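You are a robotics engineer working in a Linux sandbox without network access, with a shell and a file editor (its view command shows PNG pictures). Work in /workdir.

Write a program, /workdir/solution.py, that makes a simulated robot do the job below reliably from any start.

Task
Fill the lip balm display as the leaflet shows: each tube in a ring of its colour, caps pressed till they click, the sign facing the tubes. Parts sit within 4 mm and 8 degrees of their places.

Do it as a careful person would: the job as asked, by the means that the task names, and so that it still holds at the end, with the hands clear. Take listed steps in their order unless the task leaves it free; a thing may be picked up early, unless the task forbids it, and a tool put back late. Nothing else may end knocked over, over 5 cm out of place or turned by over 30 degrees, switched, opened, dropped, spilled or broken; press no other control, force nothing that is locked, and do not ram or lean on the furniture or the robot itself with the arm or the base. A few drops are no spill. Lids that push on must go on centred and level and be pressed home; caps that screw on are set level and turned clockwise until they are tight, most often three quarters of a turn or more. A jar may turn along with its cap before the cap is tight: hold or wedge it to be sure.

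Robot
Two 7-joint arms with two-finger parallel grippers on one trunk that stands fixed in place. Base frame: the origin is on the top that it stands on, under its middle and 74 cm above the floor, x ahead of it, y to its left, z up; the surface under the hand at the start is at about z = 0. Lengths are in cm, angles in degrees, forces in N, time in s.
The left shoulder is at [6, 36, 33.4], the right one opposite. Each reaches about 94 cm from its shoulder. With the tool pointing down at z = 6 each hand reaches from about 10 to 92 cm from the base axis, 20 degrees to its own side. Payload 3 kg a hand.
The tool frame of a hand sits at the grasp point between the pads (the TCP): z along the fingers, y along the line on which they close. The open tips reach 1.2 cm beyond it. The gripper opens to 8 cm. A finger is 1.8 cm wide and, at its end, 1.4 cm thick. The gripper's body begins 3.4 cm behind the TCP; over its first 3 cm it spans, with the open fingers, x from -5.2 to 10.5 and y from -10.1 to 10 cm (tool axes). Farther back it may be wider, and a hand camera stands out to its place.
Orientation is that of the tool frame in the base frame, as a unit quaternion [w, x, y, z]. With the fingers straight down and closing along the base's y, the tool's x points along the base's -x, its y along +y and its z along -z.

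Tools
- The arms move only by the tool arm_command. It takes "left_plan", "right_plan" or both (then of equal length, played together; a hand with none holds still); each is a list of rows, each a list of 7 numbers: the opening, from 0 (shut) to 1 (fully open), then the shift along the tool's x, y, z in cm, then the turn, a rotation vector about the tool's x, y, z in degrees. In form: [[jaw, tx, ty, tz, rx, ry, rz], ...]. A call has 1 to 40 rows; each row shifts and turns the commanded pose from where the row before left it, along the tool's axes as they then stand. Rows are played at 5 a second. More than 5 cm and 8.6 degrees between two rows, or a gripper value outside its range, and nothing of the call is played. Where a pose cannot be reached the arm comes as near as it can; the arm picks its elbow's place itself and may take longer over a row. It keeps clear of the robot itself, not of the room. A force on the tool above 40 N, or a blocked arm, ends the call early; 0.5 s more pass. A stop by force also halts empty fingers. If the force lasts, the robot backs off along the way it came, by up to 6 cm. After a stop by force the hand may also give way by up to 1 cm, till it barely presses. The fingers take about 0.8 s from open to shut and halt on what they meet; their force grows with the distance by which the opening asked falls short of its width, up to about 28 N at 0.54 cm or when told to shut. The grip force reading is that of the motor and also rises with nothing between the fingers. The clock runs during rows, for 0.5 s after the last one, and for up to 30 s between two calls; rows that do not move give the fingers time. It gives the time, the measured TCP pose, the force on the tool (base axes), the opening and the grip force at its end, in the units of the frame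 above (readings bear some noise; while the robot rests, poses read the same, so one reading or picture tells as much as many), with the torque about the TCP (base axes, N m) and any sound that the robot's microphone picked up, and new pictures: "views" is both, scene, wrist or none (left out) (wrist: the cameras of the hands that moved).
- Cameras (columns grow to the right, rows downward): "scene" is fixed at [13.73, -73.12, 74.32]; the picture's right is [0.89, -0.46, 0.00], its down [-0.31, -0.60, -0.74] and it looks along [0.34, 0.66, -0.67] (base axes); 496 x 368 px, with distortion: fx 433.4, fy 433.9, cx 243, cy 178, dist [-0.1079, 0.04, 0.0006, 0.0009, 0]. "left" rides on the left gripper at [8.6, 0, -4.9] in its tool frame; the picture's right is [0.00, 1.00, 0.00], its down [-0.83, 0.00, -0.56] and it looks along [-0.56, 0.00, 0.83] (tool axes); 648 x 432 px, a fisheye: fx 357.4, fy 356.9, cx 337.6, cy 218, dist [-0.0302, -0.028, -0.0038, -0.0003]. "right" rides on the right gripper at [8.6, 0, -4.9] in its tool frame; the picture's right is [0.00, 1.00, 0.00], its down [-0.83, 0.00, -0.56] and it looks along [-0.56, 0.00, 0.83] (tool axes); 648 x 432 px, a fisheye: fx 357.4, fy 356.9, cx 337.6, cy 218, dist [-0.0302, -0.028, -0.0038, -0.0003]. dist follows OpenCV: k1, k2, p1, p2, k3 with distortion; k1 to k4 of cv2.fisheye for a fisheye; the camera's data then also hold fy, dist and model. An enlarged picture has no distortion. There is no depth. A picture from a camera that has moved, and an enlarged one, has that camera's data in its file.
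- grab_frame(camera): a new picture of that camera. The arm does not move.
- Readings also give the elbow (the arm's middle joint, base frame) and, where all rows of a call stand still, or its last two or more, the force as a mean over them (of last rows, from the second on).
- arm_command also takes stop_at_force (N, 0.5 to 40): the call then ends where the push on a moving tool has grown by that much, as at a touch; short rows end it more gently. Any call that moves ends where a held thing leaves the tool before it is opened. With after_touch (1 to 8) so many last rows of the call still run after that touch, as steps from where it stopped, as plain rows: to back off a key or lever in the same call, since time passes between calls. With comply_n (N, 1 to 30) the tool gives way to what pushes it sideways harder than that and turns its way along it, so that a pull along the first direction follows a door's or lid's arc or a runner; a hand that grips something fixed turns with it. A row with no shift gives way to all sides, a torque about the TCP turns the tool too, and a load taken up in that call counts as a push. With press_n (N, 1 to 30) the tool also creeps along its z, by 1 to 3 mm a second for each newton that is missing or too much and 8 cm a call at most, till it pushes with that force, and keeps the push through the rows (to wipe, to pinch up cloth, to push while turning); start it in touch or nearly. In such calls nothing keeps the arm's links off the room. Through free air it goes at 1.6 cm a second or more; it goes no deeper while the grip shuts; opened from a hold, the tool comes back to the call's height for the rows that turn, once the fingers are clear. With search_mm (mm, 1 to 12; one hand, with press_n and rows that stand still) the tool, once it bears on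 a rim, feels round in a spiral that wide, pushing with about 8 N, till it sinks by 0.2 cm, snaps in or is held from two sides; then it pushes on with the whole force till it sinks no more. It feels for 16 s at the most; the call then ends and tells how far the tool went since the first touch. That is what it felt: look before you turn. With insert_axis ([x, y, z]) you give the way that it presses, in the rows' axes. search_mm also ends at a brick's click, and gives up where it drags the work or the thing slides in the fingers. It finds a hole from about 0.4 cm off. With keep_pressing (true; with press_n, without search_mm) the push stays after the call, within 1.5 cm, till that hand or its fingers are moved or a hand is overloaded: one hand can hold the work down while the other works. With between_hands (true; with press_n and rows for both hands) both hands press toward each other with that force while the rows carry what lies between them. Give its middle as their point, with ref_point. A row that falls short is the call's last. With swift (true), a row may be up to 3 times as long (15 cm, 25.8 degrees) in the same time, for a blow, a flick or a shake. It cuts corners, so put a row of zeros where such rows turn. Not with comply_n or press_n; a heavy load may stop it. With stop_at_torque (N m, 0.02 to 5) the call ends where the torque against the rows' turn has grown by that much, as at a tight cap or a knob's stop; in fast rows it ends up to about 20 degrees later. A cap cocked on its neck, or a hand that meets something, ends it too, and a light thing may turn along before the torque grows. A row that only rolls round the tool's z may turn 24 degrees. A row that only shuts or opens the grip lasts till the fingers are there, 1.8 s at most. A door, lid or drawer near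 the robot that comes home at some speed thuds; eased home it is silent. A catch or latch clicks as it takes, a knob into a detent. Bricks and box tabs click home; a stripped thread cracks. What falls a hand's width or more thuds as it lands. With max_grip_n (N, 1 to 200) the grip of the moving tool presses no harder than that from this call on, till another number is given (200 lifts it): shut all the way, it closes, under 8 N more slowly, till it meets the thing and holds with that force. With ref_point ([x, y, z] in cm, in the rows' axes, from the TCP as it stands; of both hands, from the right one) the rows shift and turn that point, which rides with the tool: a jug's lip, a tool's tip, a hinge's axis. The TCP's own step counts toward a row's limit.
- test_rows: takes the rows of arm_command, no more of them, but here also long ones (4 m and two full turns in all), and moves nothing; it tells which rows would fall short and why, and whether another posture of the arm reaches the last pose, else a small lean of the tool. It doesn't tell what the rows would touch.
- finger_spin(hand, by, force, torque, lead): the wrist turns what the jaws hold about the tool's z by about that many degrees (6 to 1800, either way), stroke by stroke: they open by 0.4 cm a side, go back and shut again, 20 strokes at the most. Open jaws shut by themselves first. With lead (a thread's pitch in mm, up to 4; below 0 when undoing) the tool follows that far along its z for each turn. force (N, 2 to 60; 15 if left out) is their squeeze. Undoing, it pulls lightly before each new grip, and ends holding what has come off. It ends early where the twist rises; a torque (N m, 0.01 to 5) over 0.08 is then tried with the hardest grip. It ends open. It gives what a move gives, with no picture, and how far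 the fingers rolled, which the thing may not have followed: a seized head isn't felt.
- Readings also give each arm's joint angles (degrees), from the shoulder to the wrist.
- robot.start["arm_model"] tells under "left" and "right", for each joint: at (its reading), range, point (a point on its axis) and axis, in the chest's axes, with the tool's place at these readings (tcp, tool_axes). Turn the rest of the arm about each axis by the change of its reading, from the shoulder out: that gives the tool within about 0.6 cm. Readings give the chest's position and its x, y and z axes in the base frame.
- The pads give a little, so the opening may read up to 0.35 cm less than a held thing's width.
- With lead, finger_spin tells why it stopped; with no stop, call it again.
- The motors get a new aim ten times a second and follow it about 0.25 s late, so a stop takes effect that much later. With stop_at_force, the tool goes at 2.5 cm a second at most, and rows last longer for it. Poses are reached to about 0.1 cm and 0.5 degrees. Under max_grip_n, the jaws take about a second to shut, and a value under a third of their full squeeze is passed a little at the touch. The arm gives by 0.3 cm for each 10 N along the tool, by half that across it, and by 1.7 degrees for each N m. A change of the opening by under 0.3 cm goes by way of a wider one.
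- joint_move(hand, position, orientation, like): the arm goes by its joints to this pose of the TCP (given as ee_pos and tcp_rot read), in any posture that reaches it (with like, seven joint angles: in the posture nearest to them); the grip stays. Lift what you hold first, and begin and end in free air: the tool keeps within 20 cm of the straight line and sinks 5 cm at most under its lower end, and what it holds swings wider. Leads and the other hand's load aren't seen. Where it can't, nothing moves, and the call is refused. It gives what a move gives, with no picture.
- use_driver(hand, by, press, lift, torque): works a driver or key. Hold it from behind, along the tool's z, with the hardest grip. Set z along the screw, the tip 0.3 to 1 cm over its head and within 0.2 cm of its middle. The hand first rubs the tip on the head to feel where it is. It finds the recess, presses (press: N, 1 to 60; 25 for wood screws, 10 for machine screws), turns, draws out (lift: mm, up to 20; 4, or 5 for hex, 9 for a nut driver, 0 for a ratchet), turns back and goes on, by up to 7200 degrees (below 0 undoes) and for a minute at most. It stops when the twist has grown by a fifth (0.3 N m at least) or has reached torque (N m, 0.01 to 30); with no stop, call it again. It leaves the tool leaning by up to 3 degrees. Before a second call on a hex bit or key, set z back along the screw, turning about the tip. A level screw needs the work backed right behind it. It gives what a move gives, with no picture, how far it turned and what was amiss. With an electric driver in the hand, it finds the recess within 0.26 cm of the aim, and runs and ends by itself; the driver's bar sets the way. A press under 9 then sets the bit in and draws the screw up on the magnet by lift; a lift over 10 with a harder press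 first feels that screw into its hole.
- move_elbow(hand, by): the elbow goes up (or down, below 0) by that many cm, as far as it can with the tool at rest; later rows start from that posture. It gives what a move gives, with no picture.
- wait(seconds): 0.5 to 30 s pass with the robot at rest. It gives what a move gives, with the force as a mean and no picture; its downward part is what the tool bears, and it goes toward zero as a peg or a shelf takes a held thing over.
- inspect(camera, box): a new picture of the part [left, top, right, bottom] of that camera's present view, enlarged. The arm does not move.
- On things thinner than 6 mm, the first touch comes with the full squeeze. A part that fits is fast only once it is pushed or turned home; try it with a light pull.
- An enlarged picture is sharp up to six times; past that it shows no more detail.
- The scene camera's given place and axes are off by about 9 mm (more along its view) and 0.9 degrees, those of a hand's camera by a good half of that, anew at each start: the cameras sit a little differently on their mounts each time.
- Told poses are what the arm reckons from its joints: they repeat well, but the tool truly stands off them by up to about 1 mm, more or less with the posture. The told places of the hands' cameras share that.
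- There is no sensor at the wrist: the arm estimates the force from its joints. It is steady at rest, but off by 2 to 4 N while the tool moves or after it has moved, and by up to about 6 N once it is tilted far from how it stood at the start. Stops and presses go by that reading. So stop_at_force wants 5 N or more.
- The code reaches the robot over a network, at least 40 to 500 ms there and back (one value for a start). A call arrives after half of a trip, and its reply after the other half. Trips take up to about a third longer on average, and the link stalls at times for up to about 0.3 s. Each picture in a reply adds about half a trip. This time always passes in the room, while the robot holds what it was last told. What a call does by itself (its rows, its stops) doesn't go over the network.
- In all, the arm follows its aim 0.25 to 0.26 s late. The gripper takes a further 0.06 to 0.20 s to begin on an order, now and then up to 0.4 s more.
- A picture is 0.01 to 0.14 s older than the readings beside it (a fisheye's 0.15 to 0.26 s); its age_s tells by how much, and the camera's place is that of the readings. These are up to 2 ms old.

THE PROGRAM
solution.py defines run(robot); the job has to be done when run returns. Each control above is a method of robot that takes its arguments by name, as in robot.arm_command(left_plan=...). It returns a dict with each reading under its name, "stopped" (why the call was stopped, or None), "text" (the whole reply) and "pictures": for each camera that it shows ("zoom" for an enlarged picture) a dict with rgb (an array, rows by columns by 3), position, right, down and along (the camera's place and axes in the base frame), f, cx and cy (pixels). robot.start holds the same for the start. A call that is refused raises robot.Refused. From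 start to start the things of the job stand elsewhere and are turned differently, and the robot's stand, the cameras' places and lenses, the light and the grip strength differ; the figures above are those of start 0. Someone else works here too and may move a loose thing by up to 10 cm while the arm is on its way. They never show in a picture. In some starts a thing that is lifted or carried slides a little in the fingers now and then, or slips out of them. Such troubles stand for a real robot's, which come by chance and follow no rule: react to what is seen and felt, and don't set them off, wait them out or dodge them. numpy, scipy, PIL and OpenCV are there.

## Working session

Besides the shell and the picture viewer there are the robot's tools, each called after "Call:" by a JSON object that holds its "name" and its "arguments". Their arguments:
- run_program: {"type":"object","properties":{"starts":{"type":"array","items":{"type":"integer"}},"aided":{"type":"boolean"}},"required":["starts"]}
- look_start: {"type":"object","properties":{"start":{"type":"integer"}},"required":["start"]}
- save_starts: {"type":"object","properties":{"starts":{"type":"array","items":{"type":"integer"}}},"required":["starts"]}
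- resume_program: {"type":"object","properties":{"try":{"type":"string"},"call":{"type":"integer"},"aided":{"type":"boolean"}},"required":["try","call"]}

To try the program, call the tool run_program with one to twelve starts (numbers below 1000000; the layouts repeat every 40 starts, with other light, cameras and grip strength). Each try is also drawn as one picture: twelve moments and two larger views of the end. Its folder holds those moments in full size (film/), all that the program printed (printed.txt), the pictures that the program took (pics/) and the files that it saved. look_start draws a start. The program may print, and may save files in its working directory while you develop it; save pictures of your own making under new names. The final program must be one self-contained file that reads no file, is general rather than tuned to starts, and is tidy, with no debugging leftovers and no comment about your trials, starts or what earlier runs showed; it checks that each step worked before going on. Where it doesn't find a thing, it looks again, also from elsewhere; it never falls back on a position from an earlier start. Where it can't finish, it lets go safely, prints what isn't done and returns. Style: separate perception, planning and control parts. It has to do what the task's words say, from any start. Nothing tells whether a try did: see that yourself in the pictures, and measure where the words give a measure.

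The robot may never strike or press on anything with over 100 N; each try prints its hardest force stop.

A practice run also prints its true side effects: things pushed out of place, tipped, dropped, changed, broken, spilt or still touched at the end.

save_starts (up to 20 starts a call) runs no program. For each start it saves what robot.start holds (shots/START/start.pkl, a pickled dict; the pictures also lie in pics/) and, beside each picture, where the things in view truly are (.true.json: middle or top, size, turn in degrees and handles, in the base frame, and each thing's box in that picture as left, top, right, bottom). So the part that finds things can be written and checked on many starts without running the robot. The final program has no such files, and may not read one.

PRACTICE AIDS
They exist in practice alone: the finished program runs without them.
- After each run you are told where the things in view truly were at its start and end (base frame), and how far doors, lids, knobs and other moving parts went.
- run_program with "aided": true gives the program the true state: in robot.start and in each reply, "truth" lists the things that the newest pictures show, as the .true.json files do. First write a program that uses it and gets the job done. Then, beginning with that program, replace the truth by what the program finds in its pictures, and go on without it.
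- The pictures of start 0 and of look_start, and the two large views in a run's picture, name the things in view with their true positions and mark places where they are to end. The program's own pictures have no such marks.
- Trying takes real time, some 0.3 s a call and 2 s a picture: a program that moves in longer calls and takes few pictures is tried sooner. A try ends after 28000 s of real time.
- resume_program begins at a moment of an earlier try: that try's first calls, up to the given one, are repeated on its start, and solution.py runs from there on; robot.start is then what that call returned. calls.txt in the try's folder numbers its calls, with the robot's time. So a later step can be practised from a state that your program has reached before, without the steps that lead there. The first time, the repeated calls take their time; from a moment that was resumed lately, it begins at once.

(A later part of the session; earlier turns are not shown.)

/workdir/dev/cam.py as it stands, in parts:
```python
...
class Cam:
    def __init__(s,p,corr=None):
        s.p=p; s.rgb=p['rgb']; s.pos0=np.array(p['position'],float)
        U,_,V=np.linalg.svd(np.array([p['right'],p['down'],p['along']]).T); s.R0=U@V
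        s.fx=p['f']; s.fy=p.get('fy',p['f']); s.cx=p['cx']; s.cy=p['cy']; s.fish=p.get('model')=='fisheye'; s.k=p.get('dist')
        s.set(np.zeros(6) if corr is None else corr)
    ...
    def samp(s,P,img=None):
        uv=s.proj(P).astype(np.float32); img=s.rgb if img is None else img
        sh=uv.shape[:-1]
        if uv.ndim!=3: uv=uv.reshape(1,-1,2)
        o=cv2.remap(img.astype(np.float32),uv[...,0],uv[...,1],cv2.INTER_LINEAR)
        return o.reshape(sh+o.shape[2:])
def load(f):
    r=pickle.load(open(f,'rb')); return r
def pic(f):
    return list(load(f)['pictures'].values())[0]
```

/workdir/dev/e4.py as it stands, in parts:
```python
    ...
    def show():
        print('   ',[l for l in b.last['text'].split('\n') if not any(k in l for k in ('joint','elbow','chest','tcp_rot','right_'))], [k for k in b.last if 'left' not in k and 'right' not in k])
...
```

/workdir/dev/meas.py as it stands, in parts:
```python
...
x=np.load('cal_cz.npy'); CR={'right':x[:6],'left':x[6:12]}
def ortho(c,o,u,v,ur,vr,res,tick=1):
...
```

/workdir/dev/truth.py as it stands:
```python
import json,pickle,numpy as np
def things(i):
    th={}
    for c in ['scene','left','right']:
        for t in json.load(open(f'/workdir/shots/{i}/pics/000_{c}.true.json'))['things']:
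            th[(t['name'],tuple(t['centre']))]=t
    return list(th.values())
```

View /workdir/dev/v.png

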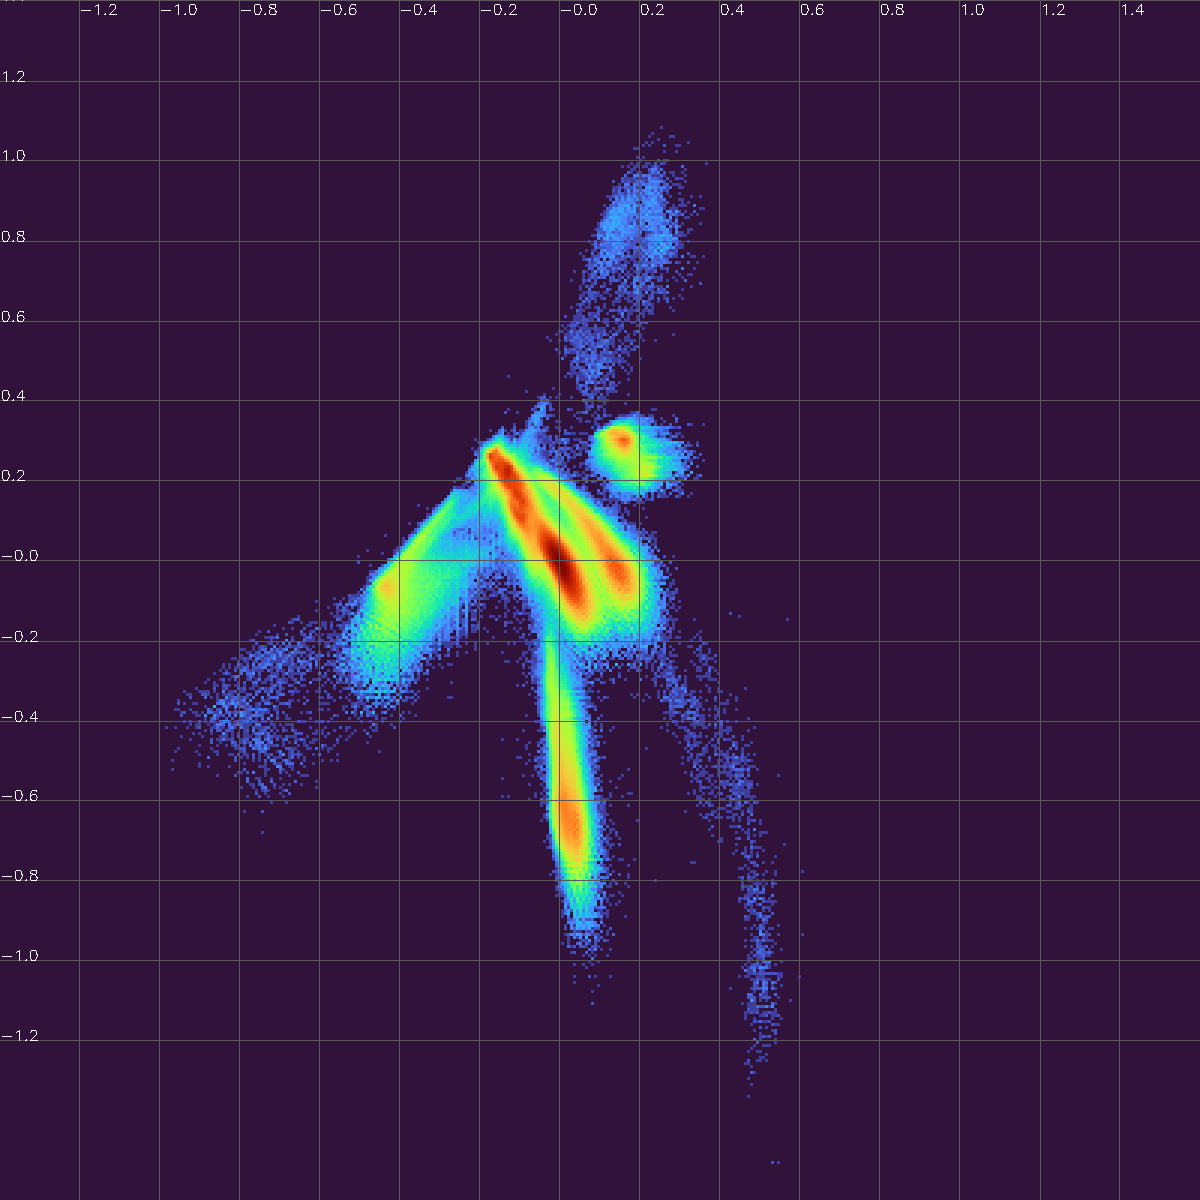

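```bash
cd /workdir/dev; ls ../runs/006_start0 | tr '\n' ' '; cat > t.py <<'E'
from cam import *
D='/workdir/runs/006_start0/'
ims=[cv2.resize(pic(D+n+'.pkl')['rgb'][:,:,::-1],(480,480),interpolation=cv2.INTER_AREA) for n in 't0 t1 t2 t4 c1 c2 c3 c4 s0 s1 s2 s3'.split()]
cv2.imwrite('v.png',np.vstack([np.hstack(ims[i:i+4]) for i in range(0,12,4)]))
E
python t.py
```

```text
c1.pkl c2.pkl c3.pkl c4.pkl c5.pkl c6.pkl calls.txt film film.png pics printed.txt s0.pkl s1.pkl s2.pkl s3.pkl s3f.pkl solution.py t0.pkl t1.pkl t2.pkl t3.pkl t4.pkl t5.pkl t6.pkl 
```

View /workdir/dev/v.png

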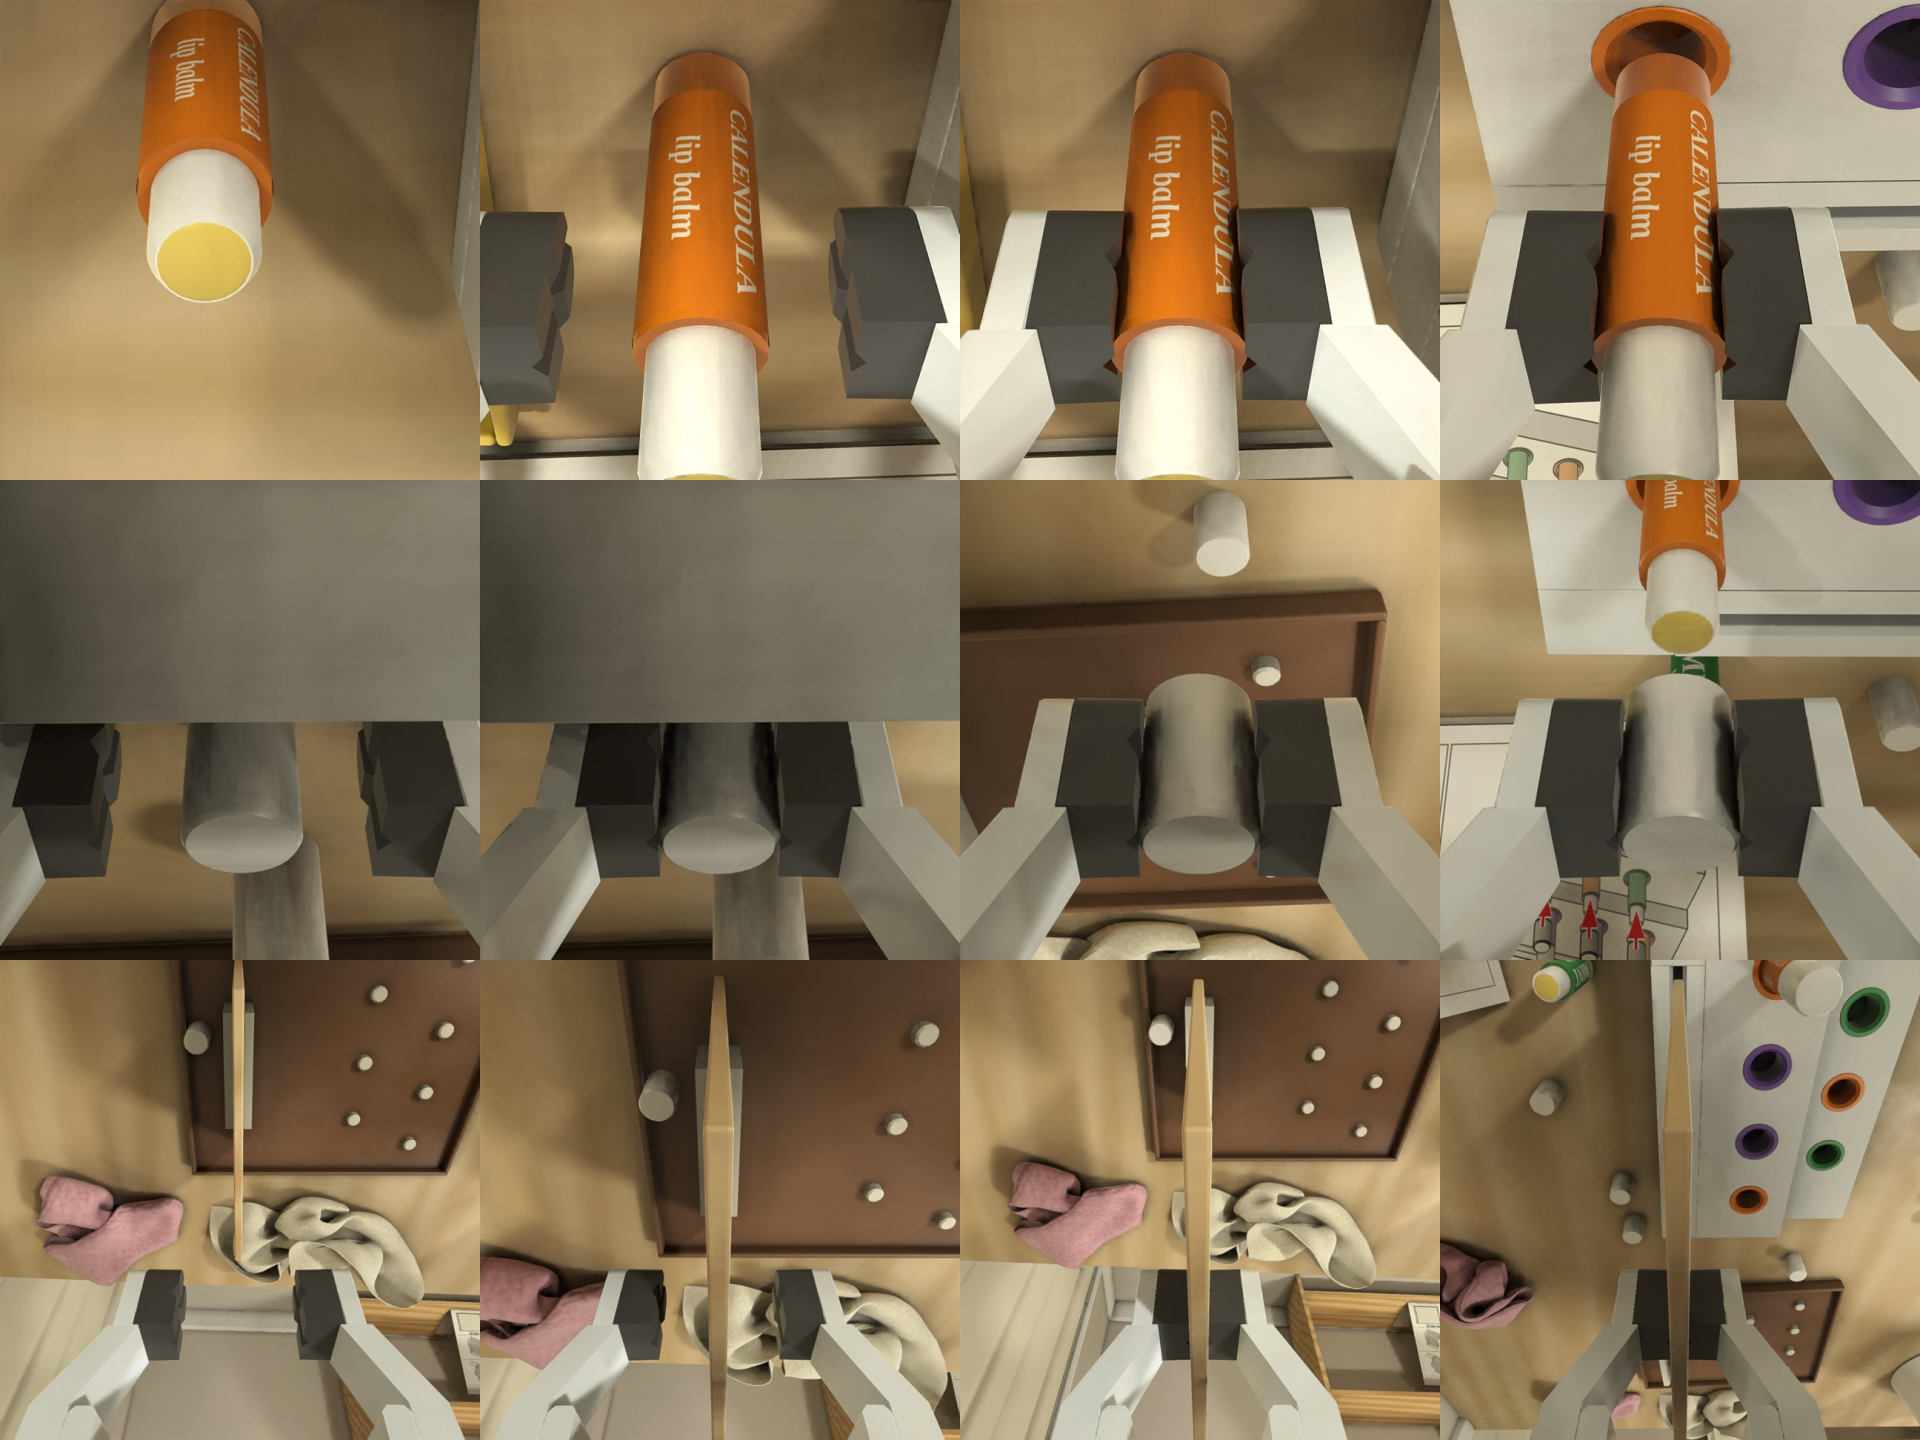

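```bash
cd /workdir/dev; cat > t.py <<'E'
from meas import *
ims=[]
for s,k in ((4,1),(10,1),(1,2),(7,2)):
    r=load(f'/workdir/runs/009_start{s}/s{k}.pkl'); c=Cam(list(r['pictures'].values())[0])
    t=[x for x in r['truth'] if 'sign' in x['name']][0]; print(t)
    y=np.radians(t['yaw']); u=np.array([np.cos(y),np.sin(y),0]); n=np.array([np.sin(y),-np.cos(y),0])
    ims.append(ortho(c,np.array(t['centre'])+.2*n,u,[0,0,-1],(-8,8),(-8,8),.035))
    L=np.log(c.rgb.astype(np.float32)+4); f=np.dstack([L[...,0]-L[...,1],L[...,2]-L[...,1]]); 
    tb=np.median(f[100:300,150:500].reshape(-1,2),0)
    for a,b in ((4,0),(-4,0),(0,-1)): print(c.samp(np.array([np.array(t['centre'])+a*u+[0,0,b]]),f)-tb)
cv2.imwrite('v.png',np.hstack(ims))
E
python t.py
```

```text
{'name': 'lip balm sign', 'centre': [43.5, 38.5, 6.5], 'size': [13.8, 0.4, 12.0], 'yaw': -90.0, 'tilt': 0, 'foot_top_z': [0.5, 12.5]}
[[-0.117  0.136]]
[[-0.122  0.134]]
[[ 0.487 -2.137]]
{'name': 'lip balm sign', 'centre': [38.5, 38.5, 6.5], 'size': [13.8, 0.4, 12.0], 'yaw': -90.0, 'tilt': 0, 'foot_top_z': [0.5, 12.5]}
[[-0.126  0.109]]
[[-0.127  0.109]]
[[ 0.323 -0.592]]
{'name': 'lip balm sign', 'centre': [43.5, 18.5, 6.5], 'size': [13.8, 0.4, 12.0], 'yaw': -90.0, 'tilt': 0, 'foot_top_z': [0.5, 12.5]}
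[[-0.069  0.047]]
[[-0.089  0.09 ]]
[[ 0.043 -0.045]]
{'name': 'lip balm sign', 'centre': [43.5, 18.5, 6.5], 'size': [13.8, 0.4, 12.0], 'yaw': -90.0, 'tilt': 0, 'foot_top_z': [0.5, 12.5]}
[[-0.05  -0.028]]
[[-0.095  0.022]]
[[-0.068  0.061]]
```

View /workdir/dev/v.png

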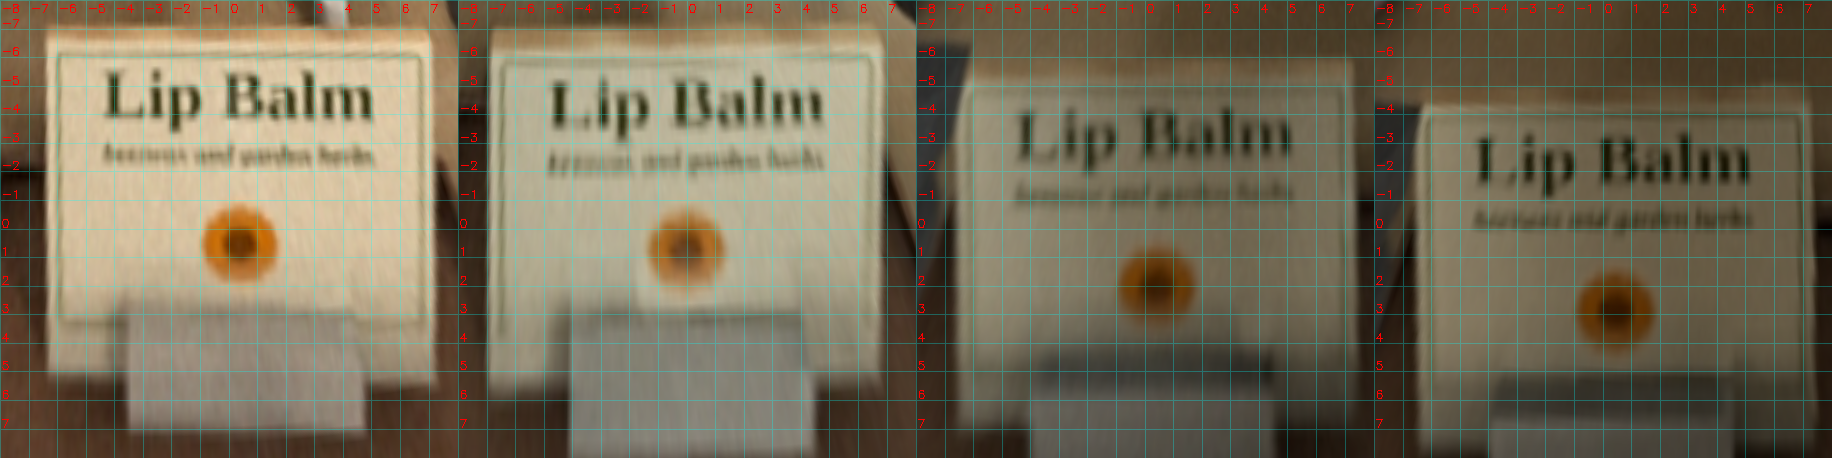

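```bash
mkdir -p /workdir/dev/src; cd /workdir/dev/src; cat > 0_head.py <<'E'
"""Fill the lip balm display: back row, its caps, front row, its caps, sign.

The file has four parts: geometry (shapes and the things of the job),
perception (what the hand cameras show), planning (where a hand can go) and
control (moving, gripping, fitting, and the order of the job).
Lengths are in cm, angles in degrees, forces in N, all in the base frame.
"""
from dataclasses import dataclass, field, replace
from functools import cached_property, lru_cache
from itertools import product

import cv2
import numpy as np
from scipy import ndimage
from scipy.spatial.transform import Rotation
E
cat > 1_geometry.py <<'E'


# =============================================================================
# Geometry
# =============================================================================

HANDS = ("left", "right")
UP = np.array([0.0, 0.0, 1.0])
FINGERS_DOWN = np.diag([-1.0, 1.0, -1.0])

LENGTH = {"tube": 6.0, "cap": 2.1}
RADIUS = {"tube": 0.8, "cap": 0.83}
BODY_LENGTH, NECK_RADIUS, BALM_RADIUS = 4.6, 0.64, 0.515
CAPPED_LENGTH = 6.75

BLOCK_HALF_LENGTH, BLOCK_HALF_WIDTH, BLOCK_STEP = 10.5, 6.8, -1.6
BACK_HEIGHT, FRONT_HEIGHT = 4.6, 2.8
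RINGS = np.array([(u, 1.0, BACK_HEIGHT) for u in (-6.9, -2.3, 2.3, 6.9)]
                 + [(u, -4.2, FRONT_HEIGHT) for u in (-4.6, 0.0, 4.6)])
ROWS = (range(0, 4), range(4, 7))
RING_RADIUS, HOLE_DEPTH = 1.275, 1.6
SLOT = np.array([0.0, 5.6, BACK_HEIGHT])

SIGN_HALF = np.array([6.9, 0.2, 6.0])
FLOWER_HEIGHT, FLOWER_RADIUS = -1.1, 1.3
TRAY_FLOOR, TRAY_RIM = 0.5, 1.1
LEAFLET_LEAN, LEAFLET_LENGTH = 26.8, 30.0


def unit(v):
    return v / (np.linalg.norm(v, axis=-1, keepdims=True) + 1e-12)


def wrap(angle, middle=0.0):
    return (angle - middle + 180.0) % 360.0 - 180.0 + middle


def ramp(value, low, high):
    return np.clip((value - low) / (high - low), 0.0, 1.0)


def turned(vector):
    return Rotation.from_rotvec(vector, degrees=True).as_matrix()


def about_y(angle):
    c, s = np.cos(np.radians(angle)), np.sin(np.radians(angle))
    return np.array([[c, 0.0, s], [0.0, 1.0, 0.0], [-s, 0.0, c]])


def about_z(angle):
    c, s = np.cos(np.radians(angle)), np.sin(np.radians(angle))
    return np.array([[c, -s, 0.0], [s, c, 0.0], [0.0, 0.0, 1.0]])


def direction(azimuth, tilt=90.0):
    """Unit vector that leans from the vertical by tilt toward azimuth."""
    a, t = np.broadcast_arrays(np.radians(azimuth), np.radians(tilt))
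    return np.stack([np.sin(t) * np.cos(a), np.sin(t) * np.sin(a), np.cos(t)], -1)


def heading(v):
    return float(np.degrees(np.arctan2(v[1], v[0])))


def angle_between(a, b):
    return float(np.degrees(np.arccos(np.clip(unit(a) @ unit(b), -1.0, 1.0))))


def lattice(*axes):
    return np.stack(np.meshgrid(*axes, indexing="ij"), -1).reshape(-1, len(axes))


def spread(low, high, step):
    return np.linspace(low, high, int(np.ceil((high - low) / step - 1e-9)) + 1)


@dataclass(frozen=True, eq=False)
class Pose:
    """Tool pose that closes level. Pitch lifts the camera's side of the hand."""
    at: np.ndarray
    yaw: float
    pitch: float = 0.0

    @cached_property
    def axes(self):
        return about_z(self.yaw) @ about_y(self.pitch) @ FINGERS_DOWN

    def shifted(self, by):
        return Pose(self.at + by, self.yaw, self.pitch)

    def at_height(self, z):
        return self.shifted((z - self.at[2]) * UP)


@dataclass(eq=False)
class Box:
    centre: np.ndarray
    axes: np.ndarray
    half: np.ndarray

    @property
    def span(self):
        return float(np.linalg.norm(self.half))

    def distance(self, points):
        q = np.abs((points - self.centre) @ self.axes) - self.half
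        return np.linalg.norm(np.maximum(q, 0.0), axis=-1) + np.minimum(q.max(-1), 0.0)

    def skin(self, step):
        grid = lattice(*(spread(-h, h, step) for h in self.half))
        outer = (np.abs(grid) > np.asarray(self.half) - 1e-6).any(1)
        return self.centre + grid[outer] @ self.axes.T


@dataclass(eq=False)
class Rod:
    centre: np.ndarray
    axis: np.ndarray
    radius: float
    half: float

    @property
    def span(self):
        return float(np.hypot(self.radius, self.half))

    def distance(self, points):
        offset = points - self.centre
        along = offset @ self.axis
        radial = np.sqrt(np.maximum((offset ** 2).sum(-1) - along ** 2, 0.0)) - self.radius
        axial = np.abs(along) - self.half
        return (np.hypot(np.maximum(radial, 0.0), np.maximum(axial, 0.0))
                + np.minimum(np.maximum(radial, axial), 0.0))

    def skin(self, step):
        across = np.linalg.svd(self.axis[None])[2][1:]
        count = max(12, int(6.3 * self.radius / step))
        rim = direction(np.arange(count) * 360.0 / count)[:, :2] @ across * self.radius
        along = spread(-self.half, self.half, step)[:, None, None] * self.axis
        return (self.centre + rim + along).reshape(-1, 3)


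@dataclass(eq=False)
class Part:
    """A tube or a cap; its axis runs toward the balm or the closed end."""
    kind: str
    colour: str
    centre: np.ndarray
    axis: np.ndarray
    score: float = 0.0

    @property
    def shape(self):
        return Rod(self.centre, self.axis, RADIUS[self.kind], LENGTH[self.kind] / 2)

    @property
    def foot(self):
        return self.centre - self.axis * LENGTH[self.kind] / 2

    @property
    def top(self):
        return self.centre + self.axis * LENGTH[self.kind] / 2

    @property
    def upright(self):
        return self.axis[2] > 0.98

    @property
    def name(self):
        return f"{self.colour} {self.kind}"

    def moved(self, axes, shift):
        return replace(self, centre=axes @ self.centre + shift, axis=axes @ self.axis)


@dataclass(eq=False)
class Sign:
    """The sign's axes: x along its width, y out of its back, z toward its top."""
    centre: np.ndarray
    axes: np.ndarray
    kind = name = "sign"

    @property
    def shape(self):
        return Box(self.centre, self.axes, SIGN_HALF)

    @property
    def axis(self):
        return self.axes[:, 2]

    @property
    def foot(self):
        return self.centre - self.axis * SIGN_HALF[2]

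    @property
    def yaw(self):
        return heading(self.axes[:, 0])

    def holder(self):
        return Box(self.foot + 1.0 * UP, about_z(self.yaw), np.array([4.1, 0.85, 1.55]))

    def moved(self, axes, shift):
        return Sign(axes @ self.centre + shift, axes @ self.axes)


@dataclass(eq=False)
class Block:
    """The display's axes: x along its rows, y toward its slot."""
    origin: np.ndarray
    yaw: float

    def place(self, local):
        return self.origin + np.asarray(local) @ about_z(self.yaw).T

    def shapes(self):
        tiers = ((BLOCK_STEP, BLOCK_HALF_WIDTH, BACK_HEIGHT),
                 (-BLOCK_HALF_WIDTH, BLOCK_STEP, FRONT_HEIGHT))
        return [Box(self.place([0.0, (near + far) / 2, top / 2]), about_z(self.yaw),
                    np.array([BLOCK_HALF_LENGTH, (far - near) / 2, top / 2]))
                for near, far, top in tiers]

    def seat(self, ring, kind, colour):
        """The tube, or its cap, as it sits in a ring when the job is done."""
        height = LENGTH["tube"] / 2 if kind == "tube" else CAPPED_LENGTH - LENGTH["cap"] / 2
        return Part(kind, colour, self.place(RINGS[ring]) + (height - HOLE_DEPTH) * UP, UP)

    def sign_seat(self):
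        return Sign(self.place(SLOT) + (SIGN_HALF[2] - HOLE_DEPTH) * UP, about_z(self.yaw))


def finger_shapes(at, axes, gap):
    """Rough boxes round both fingers, for telling what they hide."""
    boxes = (((0.0, 0.7, 0.3), (0.9, 0.7, 0.9)), ((0.0, 1.35, -2.0), (1.1, 1.35, 1.4)))
    return [Box(at + axes @ [x, side * (gap / 2 + y), z], axes, np.array(half))
            for side in (-1, 1) for (x, y, z), half in boxes]


class Grid:
    """A raster over the work area."""
    STEP = 0.25
    LOW, HIGH = np.array([8.0, -64.0]), np.array([68.0, 64.0])
    SHAPE = tuple(((HIGH - LOW) / STEP).astype(int) + 1)

    @classmethod
    def point(cls, cell):
        return cls.LOW + np.asarray(cell) * cls.STEP

    @classmethod
    def cell(cls, points):
        index = np.rint((points[..., :2] - cls.LOW) / cls.STEP).astype(int)
        return tuple(np.moveaxis(np.clip(index, 0, np.array(cls.SHAPE) - 1), -1, 0))

    @classmethod
    def plane(cls, z):
        xy = cls.point(np.moveaxis(np.indices(cls.SHAPE), 0, -1))
        return np.dstack([xy, np.full(cls.SHAPE, z)])

    @classmethod
    def disc(cls, radius):
        reach = int(radius / cls.STEP)
        return (np.hypot(*np.mgrid[-reach:reach + 1, -reach:reach + 1]) * cls.STEP
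                <= radius).astype(np.uint8)


class Clutter:
    """Low things that are no part of the job, as footprints at a few heights."""
    LEVELS = (0.9, 1.7, 2.6, 3.6, 4.6)
    centre, span = np.zeros(3), np.inf

    def __init__(self, footprints):
        self.gaps = [(ndimage.distance_transform_edt(~taken) - 0.5) * Grid.STEP if taken.any()
                     else np.full(Grid.SHAPE, 99.0) for taken in footprints]

    def distance(self, points):
        cell = Grid.cell(points)
        return np.min([np.hypot(np.maximum(gap[cell], 0.0), np.maximum(points[..., 2] - z, 0.0))
                       for z, gap in zip(self.LEVELS, self.gaps)], axis=0)


@dataclass
class Scene:
    """What is known of the table."""
    robot: list
    block: Block = None
    colours: list = None
    tubes: set = field(default_factory=set)
    caps: set = field(default_factory=set)
    loose: list = field(default_factory=list)
    sign: Sign = None
    holder: Box = None
    leaflet: Box = None
    trays: list = field(default_factory=list)
    clutter: Clutter = None

    def floor(self, points):
        height = np.zeros(np.shape(points)[:-1])
        for tray in self.trays:
            inside = np.abs((points - tray.centre) @ tray.axes)[..., :2] < tray.half[:2]
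            height[inside.all(-1)] = TRAY_FLOOR
        return height

    def rims(self):
        rims = []
        for tray, k, side in product(self.trays, (0, 1), (-1, 1)):
            half = np.array([*tray.half[:2], TRAY_RIM / 2])
            half[k] = 0.25
            centre = tray.centre + side * (tray.half[k] - 0.25) * tray.axes[:, k]
            rims.append(Box(np.array([*centre[:2], TRAY_RIM / 2]), tray.axes, half))
        return rims

    def fitted(self, but=None):
        return [self.block.seat(ring, kind, "").shape
                for kind, rings in (("tube", self.tubes), ("cap", self.caps))
                for ring in rings if ring != but]

    def large(self, but=None):
        sign = self.sign.shape if self.sign and self.sign is not but else None
        block = self.block.shapes() if self.block else []
        return self.robot + block + [s for s in (sign, self.holder, self.leaflet) if s]

    def solids(self, but=None, ring=None):
        return (self.large(but) + self.fitted(ring) + self.rims()
                + [part.shape for part in self.loose if part is not but])

    def obstacles(self, but=None, ring=None):
        return self.solids(but, ring) + ([self.clutter] if self.clutter else [])
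E
cat > 2_perception.py <<'E'


# =============================================================================
# Perception
# =============================================================================

COLOURS = ("orange", "purple", "green")


@dataclass
class Camera:
    """What has been learnt about one hand's camera."""
    mount: np.ndarray = field(default_factory=lambda: np.zeros(6))
    table_tint: np.ndarray = None


class View:
    """One picture of a hand camera, and where the hand was."""

    def __init__(self, picture, camera, tool_at, tool_axes, gap):
        self.picture, self.camera = picture, camera
        self.tool_at, self.tool_axes = tool_at, tool_axes
        self.fingers = finger_shapes(tool_at, tool_axes, gap)
        self.focal = np.array([picture["f"], picture.get("fy", picture["f"])])
        self.middle = np.array([picture["cx"], picture["cy"]])
        self.fisheye = picture.get("model") == "fisheye"
        self.size = picture["rgb"].shape[:2]
        left, _, right = np.linalg.svd(np.array([picture[k] for k in ("right", "down", "along")]).T)
        self.told_axes = left @ right
        self.classes = {}
        self.remount()

    def remount(self):
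        mount, tool = self.camera.mount, self.tool_axes
        self.eye = self.picture["position"] + tool @ mount[:3]
        self.axes = tool @ turned(mount[3:]) @ tool.T @ self.told_axes

    def project(self, points):
        q = (points - self.eye) @ self.axes
        if self.fisheye:
            radius = np.hypot(q[..., 0], q[..., 1]) + 1e-9
            angle = np.minimum(np.arctan2(radius, q[..., 2]), 1.3)
            scale = angle * np.polyval([*self.picture["dist"][::-1], 1.0], angle ** 2) / radius
        else:
            scale = 1.0 / np.maximum(q[..., 2], 0.1)
        return q[..., :2] * scale[..., None] * self.focal + self.middle

    @staticmethod
    def read(image, pixels):
        flat = pixels.reshape(-1, 2).astype(np.float32)
        padded = np.pad(flat, ((0, -len(flat) % 1024), (0, 0))).reshape(-1, 1024, 2)
        values = cv2.remap(image, padded, None, cv2.INTER_LINEAR).reshape(-1, *image.shape[2:])
        return values[:len(flat)].reshape(pixels.shape[:-1] + image.shape[2:])

    def sample(self, image, points):
        return self.read(image, self.project(points))

    @cached_property
    def tint(self):
        """Red over green and blue over green, as logarithms: free of shading."""
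        log = np.log(cv2.GaussianBlur(self.picture["rgb"].astype(np.float32), (0, 0), 0.8) + 4.0)
        return log[..., ::2] - log[..., 1:2]

    @cached_property
    def tone(self):
        """Tint and brightness together, for finding edges."""
        log = np.log(cv2.GaussianBlur(self.picture["rgb"].astype(np.float32), (0, 0), 0.8) + 12.0)
        return np.dstack([2.5 * (log[..., ::2] - log[..., 1:2]), log.mean(-1)])

    def shade(self, name):
        """How well each pixel fits a class of colour, from 0 to 1."""
        if name not in self.classes:
            red, blue = np.moveaxis(self.tint - self.camera.table_tint, -1, 0)
            self.classes[name] = SHADES[name](red, blue).astype(np.float32)
        return self.classes[name]

    @cached_property
    def inside(self):
        rows, columns = np.indices(self.size)
        offset = (np.dstack([columns, rows]) - self.middle) / self.focal
        inside = np.linalg.norm(offset, axis=-1) < (0.88 if self.fisheye else np.inf)
        inside[:2] = inside[-2:] = inside[:, :2] = inside[:, -2:] = False
        return inside

    def open_to(self, shapes, margin=0.3):
        """1 where the picture shows neither the hand nor any of these shapes."""
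        mask = self.inside.astype(np.uint8)
        palm = Box(self.tool_at - 6.0 * self.tool_axes[:, 2], self.tool_axes, np.array([2.2, 10.2, 2.7]))
        for shape in [*shapes, *self.fingers, palm]:
            points = shape.skin(max(1.0, shape.span / 8))
            points = points[unit(points - self.eye) @ self.axes[:, 2] > 0.4]
            if len(points) > 2:
                pixels = np.clip(self.project(points), -3000, 3000).astype(np.int32)
                border = 2 * margin * self.focal[0] / max(np.linalg.norm(shape.centre - self.eye), 15.0)
                hull = cv2.convexHull(pixels)
                cv2.fillConvexPoly(mask, hull, 0)
                cv2.polylines(mask, [hull], True, 0, max(1, int(border)))
        return mask.astype(np.float32)

    def sees(self, points, shapes):
        """Which of the points lie in the picture with no shape before them."""
        seen = self.sample(self.inside.astype(np.float32), points) > 0.99
        steps = np.arange(0.3, 12.0, 0.3)[:, None, None]
        rays = points + steps * unit(self.eye - points)
        for shape in [*shapes, *self.fingers]:
            if shape.distance(points[:1])[0] < 40.0:
                seen &= shape.distance(rays).min(0) > 0.03
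        return seen


def paleness(red, blue):
    return (0.85 * blue - 0.53 * red) / 0.305


def warmth(red, blue):
    return red + 0.55 * blue


SHADES = {
    "white": lambda r, b: ramp(paleness(r, b), 0.3, 0.7) * ramp(np.abs(warmth(r, b) + 0.02), 0.14, 0.07),
    "orange": lambda r, b: ramp(r, 0.14, 0.28) * ramp(b, -0.12, -0.26),
    "purple": lambda r, b: ramp(b, 0.34, 0.5),
    "green": lambda r, b: ramp(r, -0.24, -0.44),
    "ring": lambda r, b: np.max([SHADES[colour](r, b) for colour in COLOURS], axis=0),
    "yellow": lambda r, b: ramp(b, -0.2, -0.32) * ramp(np.abs(r - 0.02), 0.2, 0.12),
    "brown": lambda r, b: (ramp(warmth(r, b), 0.04, 0.08) * ramp(warmth(r, b), 0.26, 0.2)
                           * ramp(np.abs(b), 0.28, 0.22)),
    "cream": lambda r, b: ramp(warmth(r, b), -0.015, -0.045) * ramp(b, -0.15, -0.05) * ramp(r, -0.3, -0.2),
    "wood": lambda r, b: (ramp(np.abs(warmth(r, b)), 0.1, 0.06) * ramp(paleness(r, b), 0.5, 0.3)
                          * ramp(b, -0.32, -0.24)),
}


def table_tint(views):
    """The tint of the bare table: the commonest one in the work area."""
    points = lattice(np.arange(14.0, 48.0, 0.5), np.arange(-45.0, 45.0, 0.5), [0.0])
    tints = np.vstack([v.sample(v.tint, points)[v.sample(v.open_to([]), points) > 0.99] for v in views])
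    middle = np.median(tints, axis=0)
    for _ in range(5):
        middle = tints[np.linalg.norm(tints - middle, axis=1) < 0.1].mean(0)
    return middle


def mosaic(views, masks, name, z):
    """Mean fit of a colour over the views at each cell of a level, and their number."""
    plane = Grid.plane(z)
    total, count = np.zeros(Grid.SHAPE), np.zeros(Grid.SHAPE)
    for view, mask in zip(views, masks):
        values = view.sample(np.dstack([view.shade(name) * mask, mask]), plane)
        total += values[..., 0]
        count += values[..., 1]
    return total / np.maximum(count, 0.5), count


# --- Fitting outlines to edges ------------------------------------------------

@dataclass
class Fit:
    values: np.ndarray
    support: float


def nearest_edges(view, points, tangents, reach):
    """For outline points: the edge pixel, the normal, px per cm and the contrast."""
    pixels = view.project(points)
    along = unit(view.project(points + 0.01 * tangents) - pixels)
    normal = along[:, ::-1] * [1.0, -1.0]
    scale = view.focal[0] / np.linalg.norm(points - view.eye, axis=1)
    step = np.maximum(reach * scale, 2.5) / 10.0
    across = np.arange(-12, 13)[:, None, None, None] * (normal * step[:, None])
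    beside = np.linspace(-0.06, 0.06, 5)[:, None, None] * (along * scale[:, None])
    profile = view.read(view.tone, pixels + across + beside).mean(1)
    slope = np.linalg.norm(profile[4:] - profile[:-4], axis=-1)
    best = np.argmax(slope[1:-1] * np.exp(-0.5 * (np.arange(-9, 10)[:, None] / 9.0) ** 2), axis=0) + 1
    before, peak, after = (slope[best + k, np.arange(len(points))] for k in (-1, 0, 1))
    shift = np.clip(0.5 * (before - after) / np.minimum(before - 2 * peak + after, -1e-6), -1.0, 1.0)
    contrast = (peak - np.percentile(slope, 20, axis=0)) / np.minimum(4 * step / 3.0, 1.0)
    return pixels + normal * ((best - 10 + shift) * step)[:, None], normal, scale, contrast


def fit_outline(views, outline, start, doubt, blockers, reaches=(0.25, 0.15, 0.08, 0.06)):
    """Move an outline onto the edges that the views show.

    outline(values, view) gives points, tangents and which of them face the view;
    doubt tells how far each value may be from start.
    """
    start = np.asarray(start, float)
    values, support = start.copy(), 0.0
    for reach in reaches:
        found = []
        for view in views:
            points, tangents, facing = outline(values, view)
            use = facing & view.sees(points, blockers)
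            if use.any():
                found.append((view, use, *nearest_edges(view, points[use], tangents[use], reach)))
        if not found:
            return Fit(values, 0.0)
        trust = np.concatenate([ramp(f[5], 0.02, 0.2) for f in found])
        tolerance = np.concatenate([np.maximum(0.25 * reach, 0.5 / f[4]) for f in found])

        def misses(v):
            return np.concatenate([((view.project(outline(v, view)[0][use]) - edge) * normal).sum(1) / scale
                                   for view, use, edge, normal, scale, _ in found])

        base = misses(values)
        slopes = np.stack([(misses(values + 1e-3 * e) - base) / 1e-3 for e in np.eye(len(values))], 1)
        change = np.zeros(len(values))
        for _ in range(8):
            weight = trust / (1.0 + ((base + slopes @ change) / tolerance) ** 2) / (3 * tolerance) ** 2
            prior = np.diag(1.0 / np.square(doubt))
            change = np.linalg.solve(slopes.T * weight @ slopes + prior,
                                     prior @ (start - values) - slopes.T * weight @ base)
        values = values + change
        agree = (np.abs(base + slopes @ change) < 2 * tolerance) & (trust > 0.2)
        support = agree.sum() / max(len(agree), 20)
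    return Fit(values, support)


def circle(centre, first, second, radius, count):
    c, s, _ = direction(np.arange(count) * 360.0 / count).T[:, :, None]
    return centre + radius * (c * first + s * second), c * second - s * first


def ring_outline(values, view):
    block = Block(values[:3], values[3])
    rims = [circle(centre, *np.eye(3)[:2], RING_RADIUS, 24) for centre in block.place(RINGS)]
    points, tangents = (np.vstack(arrays) for arrays in zip(*rims))
    return points, tangents, np.ones(len(points), bool)


SIDES = {"tube": ((0.1, 4.5, RADIUS["tube"]), (4.8, 5.8, NECK_RADIUS)), "cap": ((0.1, 2.0, RADIUS["cap"]),)}
RIMS = {"tube": ((0.0, RADIUS["tube"], -1), (BODY_LENGTH, NECK_RADIUS, 0), (LENGTH["tube"], BALM_RADIUS, 1)),
        "cap": ((0.0, RADIUS["cap"], -1), (LENGTH["cap"], RADIUS["cap"], 1))}


def part_outline(part, eye):
    offset = eye - part.foot
    height = offset @ part.axis
    toward = unit(offset - height * part.axis + 1e-6)
    distance = max(offset @ toward, 1.0)
    side = np.cross(part.axis, toward)
    pieces = []
    for (low, high, radius), sense in product(SIDES[part.kind], (-1, 1)):
        graze = radius / distance
        line = (part.foot + spread(low, high, 0.2)[:, None] * part.axis
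                + radius * (graze * toward + sense * np.sqrt(1 - graze ** 2) * side))
        pieces.append((line, np.tile(part.axis, (len(line), 1)), np.full(len(line), distance > 2.0)))
    for level, radius, end in RIMS[part.kind]:
        centre = part.foot + level * part.axis
        points, tangents = circle(centre, toward, side, radius, 32)
        face_on = end * (height - level) > 0.5
        near = ((points - centre) @ toward > 0.25 * radius) & (distance > 2.0)
        pieces.append((points, tangents, (near & (radius != BALM_RADIUS)) | face_on))
    return tuple(np.concatenate(arrays) for arrays in zip(*pieces))


# --- The block ------------------------------------------------------------------

def find_block(views, scene):
    """The block by its pattern of coloured rings on white, or None."""
    masks = [view.open_to(scene.robot) for view in views]
    local = np.moveaxis(np.mgrid[-52:53, -52:53], 0, -1) * Grid.STEP
    maps = {z: [mosaic(views, masks, name, z)[0].astype(np.float32) for name in ("ring", "white")]
            for z in (BACK_HEIGHT, FRONT_HEIGHT)}
    best = (0.0, None)
    for yaw in np.arange(0.0, 360.0, 4.0):
        uv = local @ about_z(yaw)[:2, :2]
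        to_ring = np.linalg.norm(uv[:, :, None] - RINGS[:, :2], axis=-1).min(-1)
        top = (np.abs(uv) < [BLOCK_HALF_LENGTH, BLOCK_HALF_WIDTH]).all(-1)
        score = 0.0
        for z, tier in ((BACK_HEIGHT, uv[..., 1] > BLOCK_STEP), (FRONT_HEIGHT, uv[..., 1] < BLOCK_STEP)):
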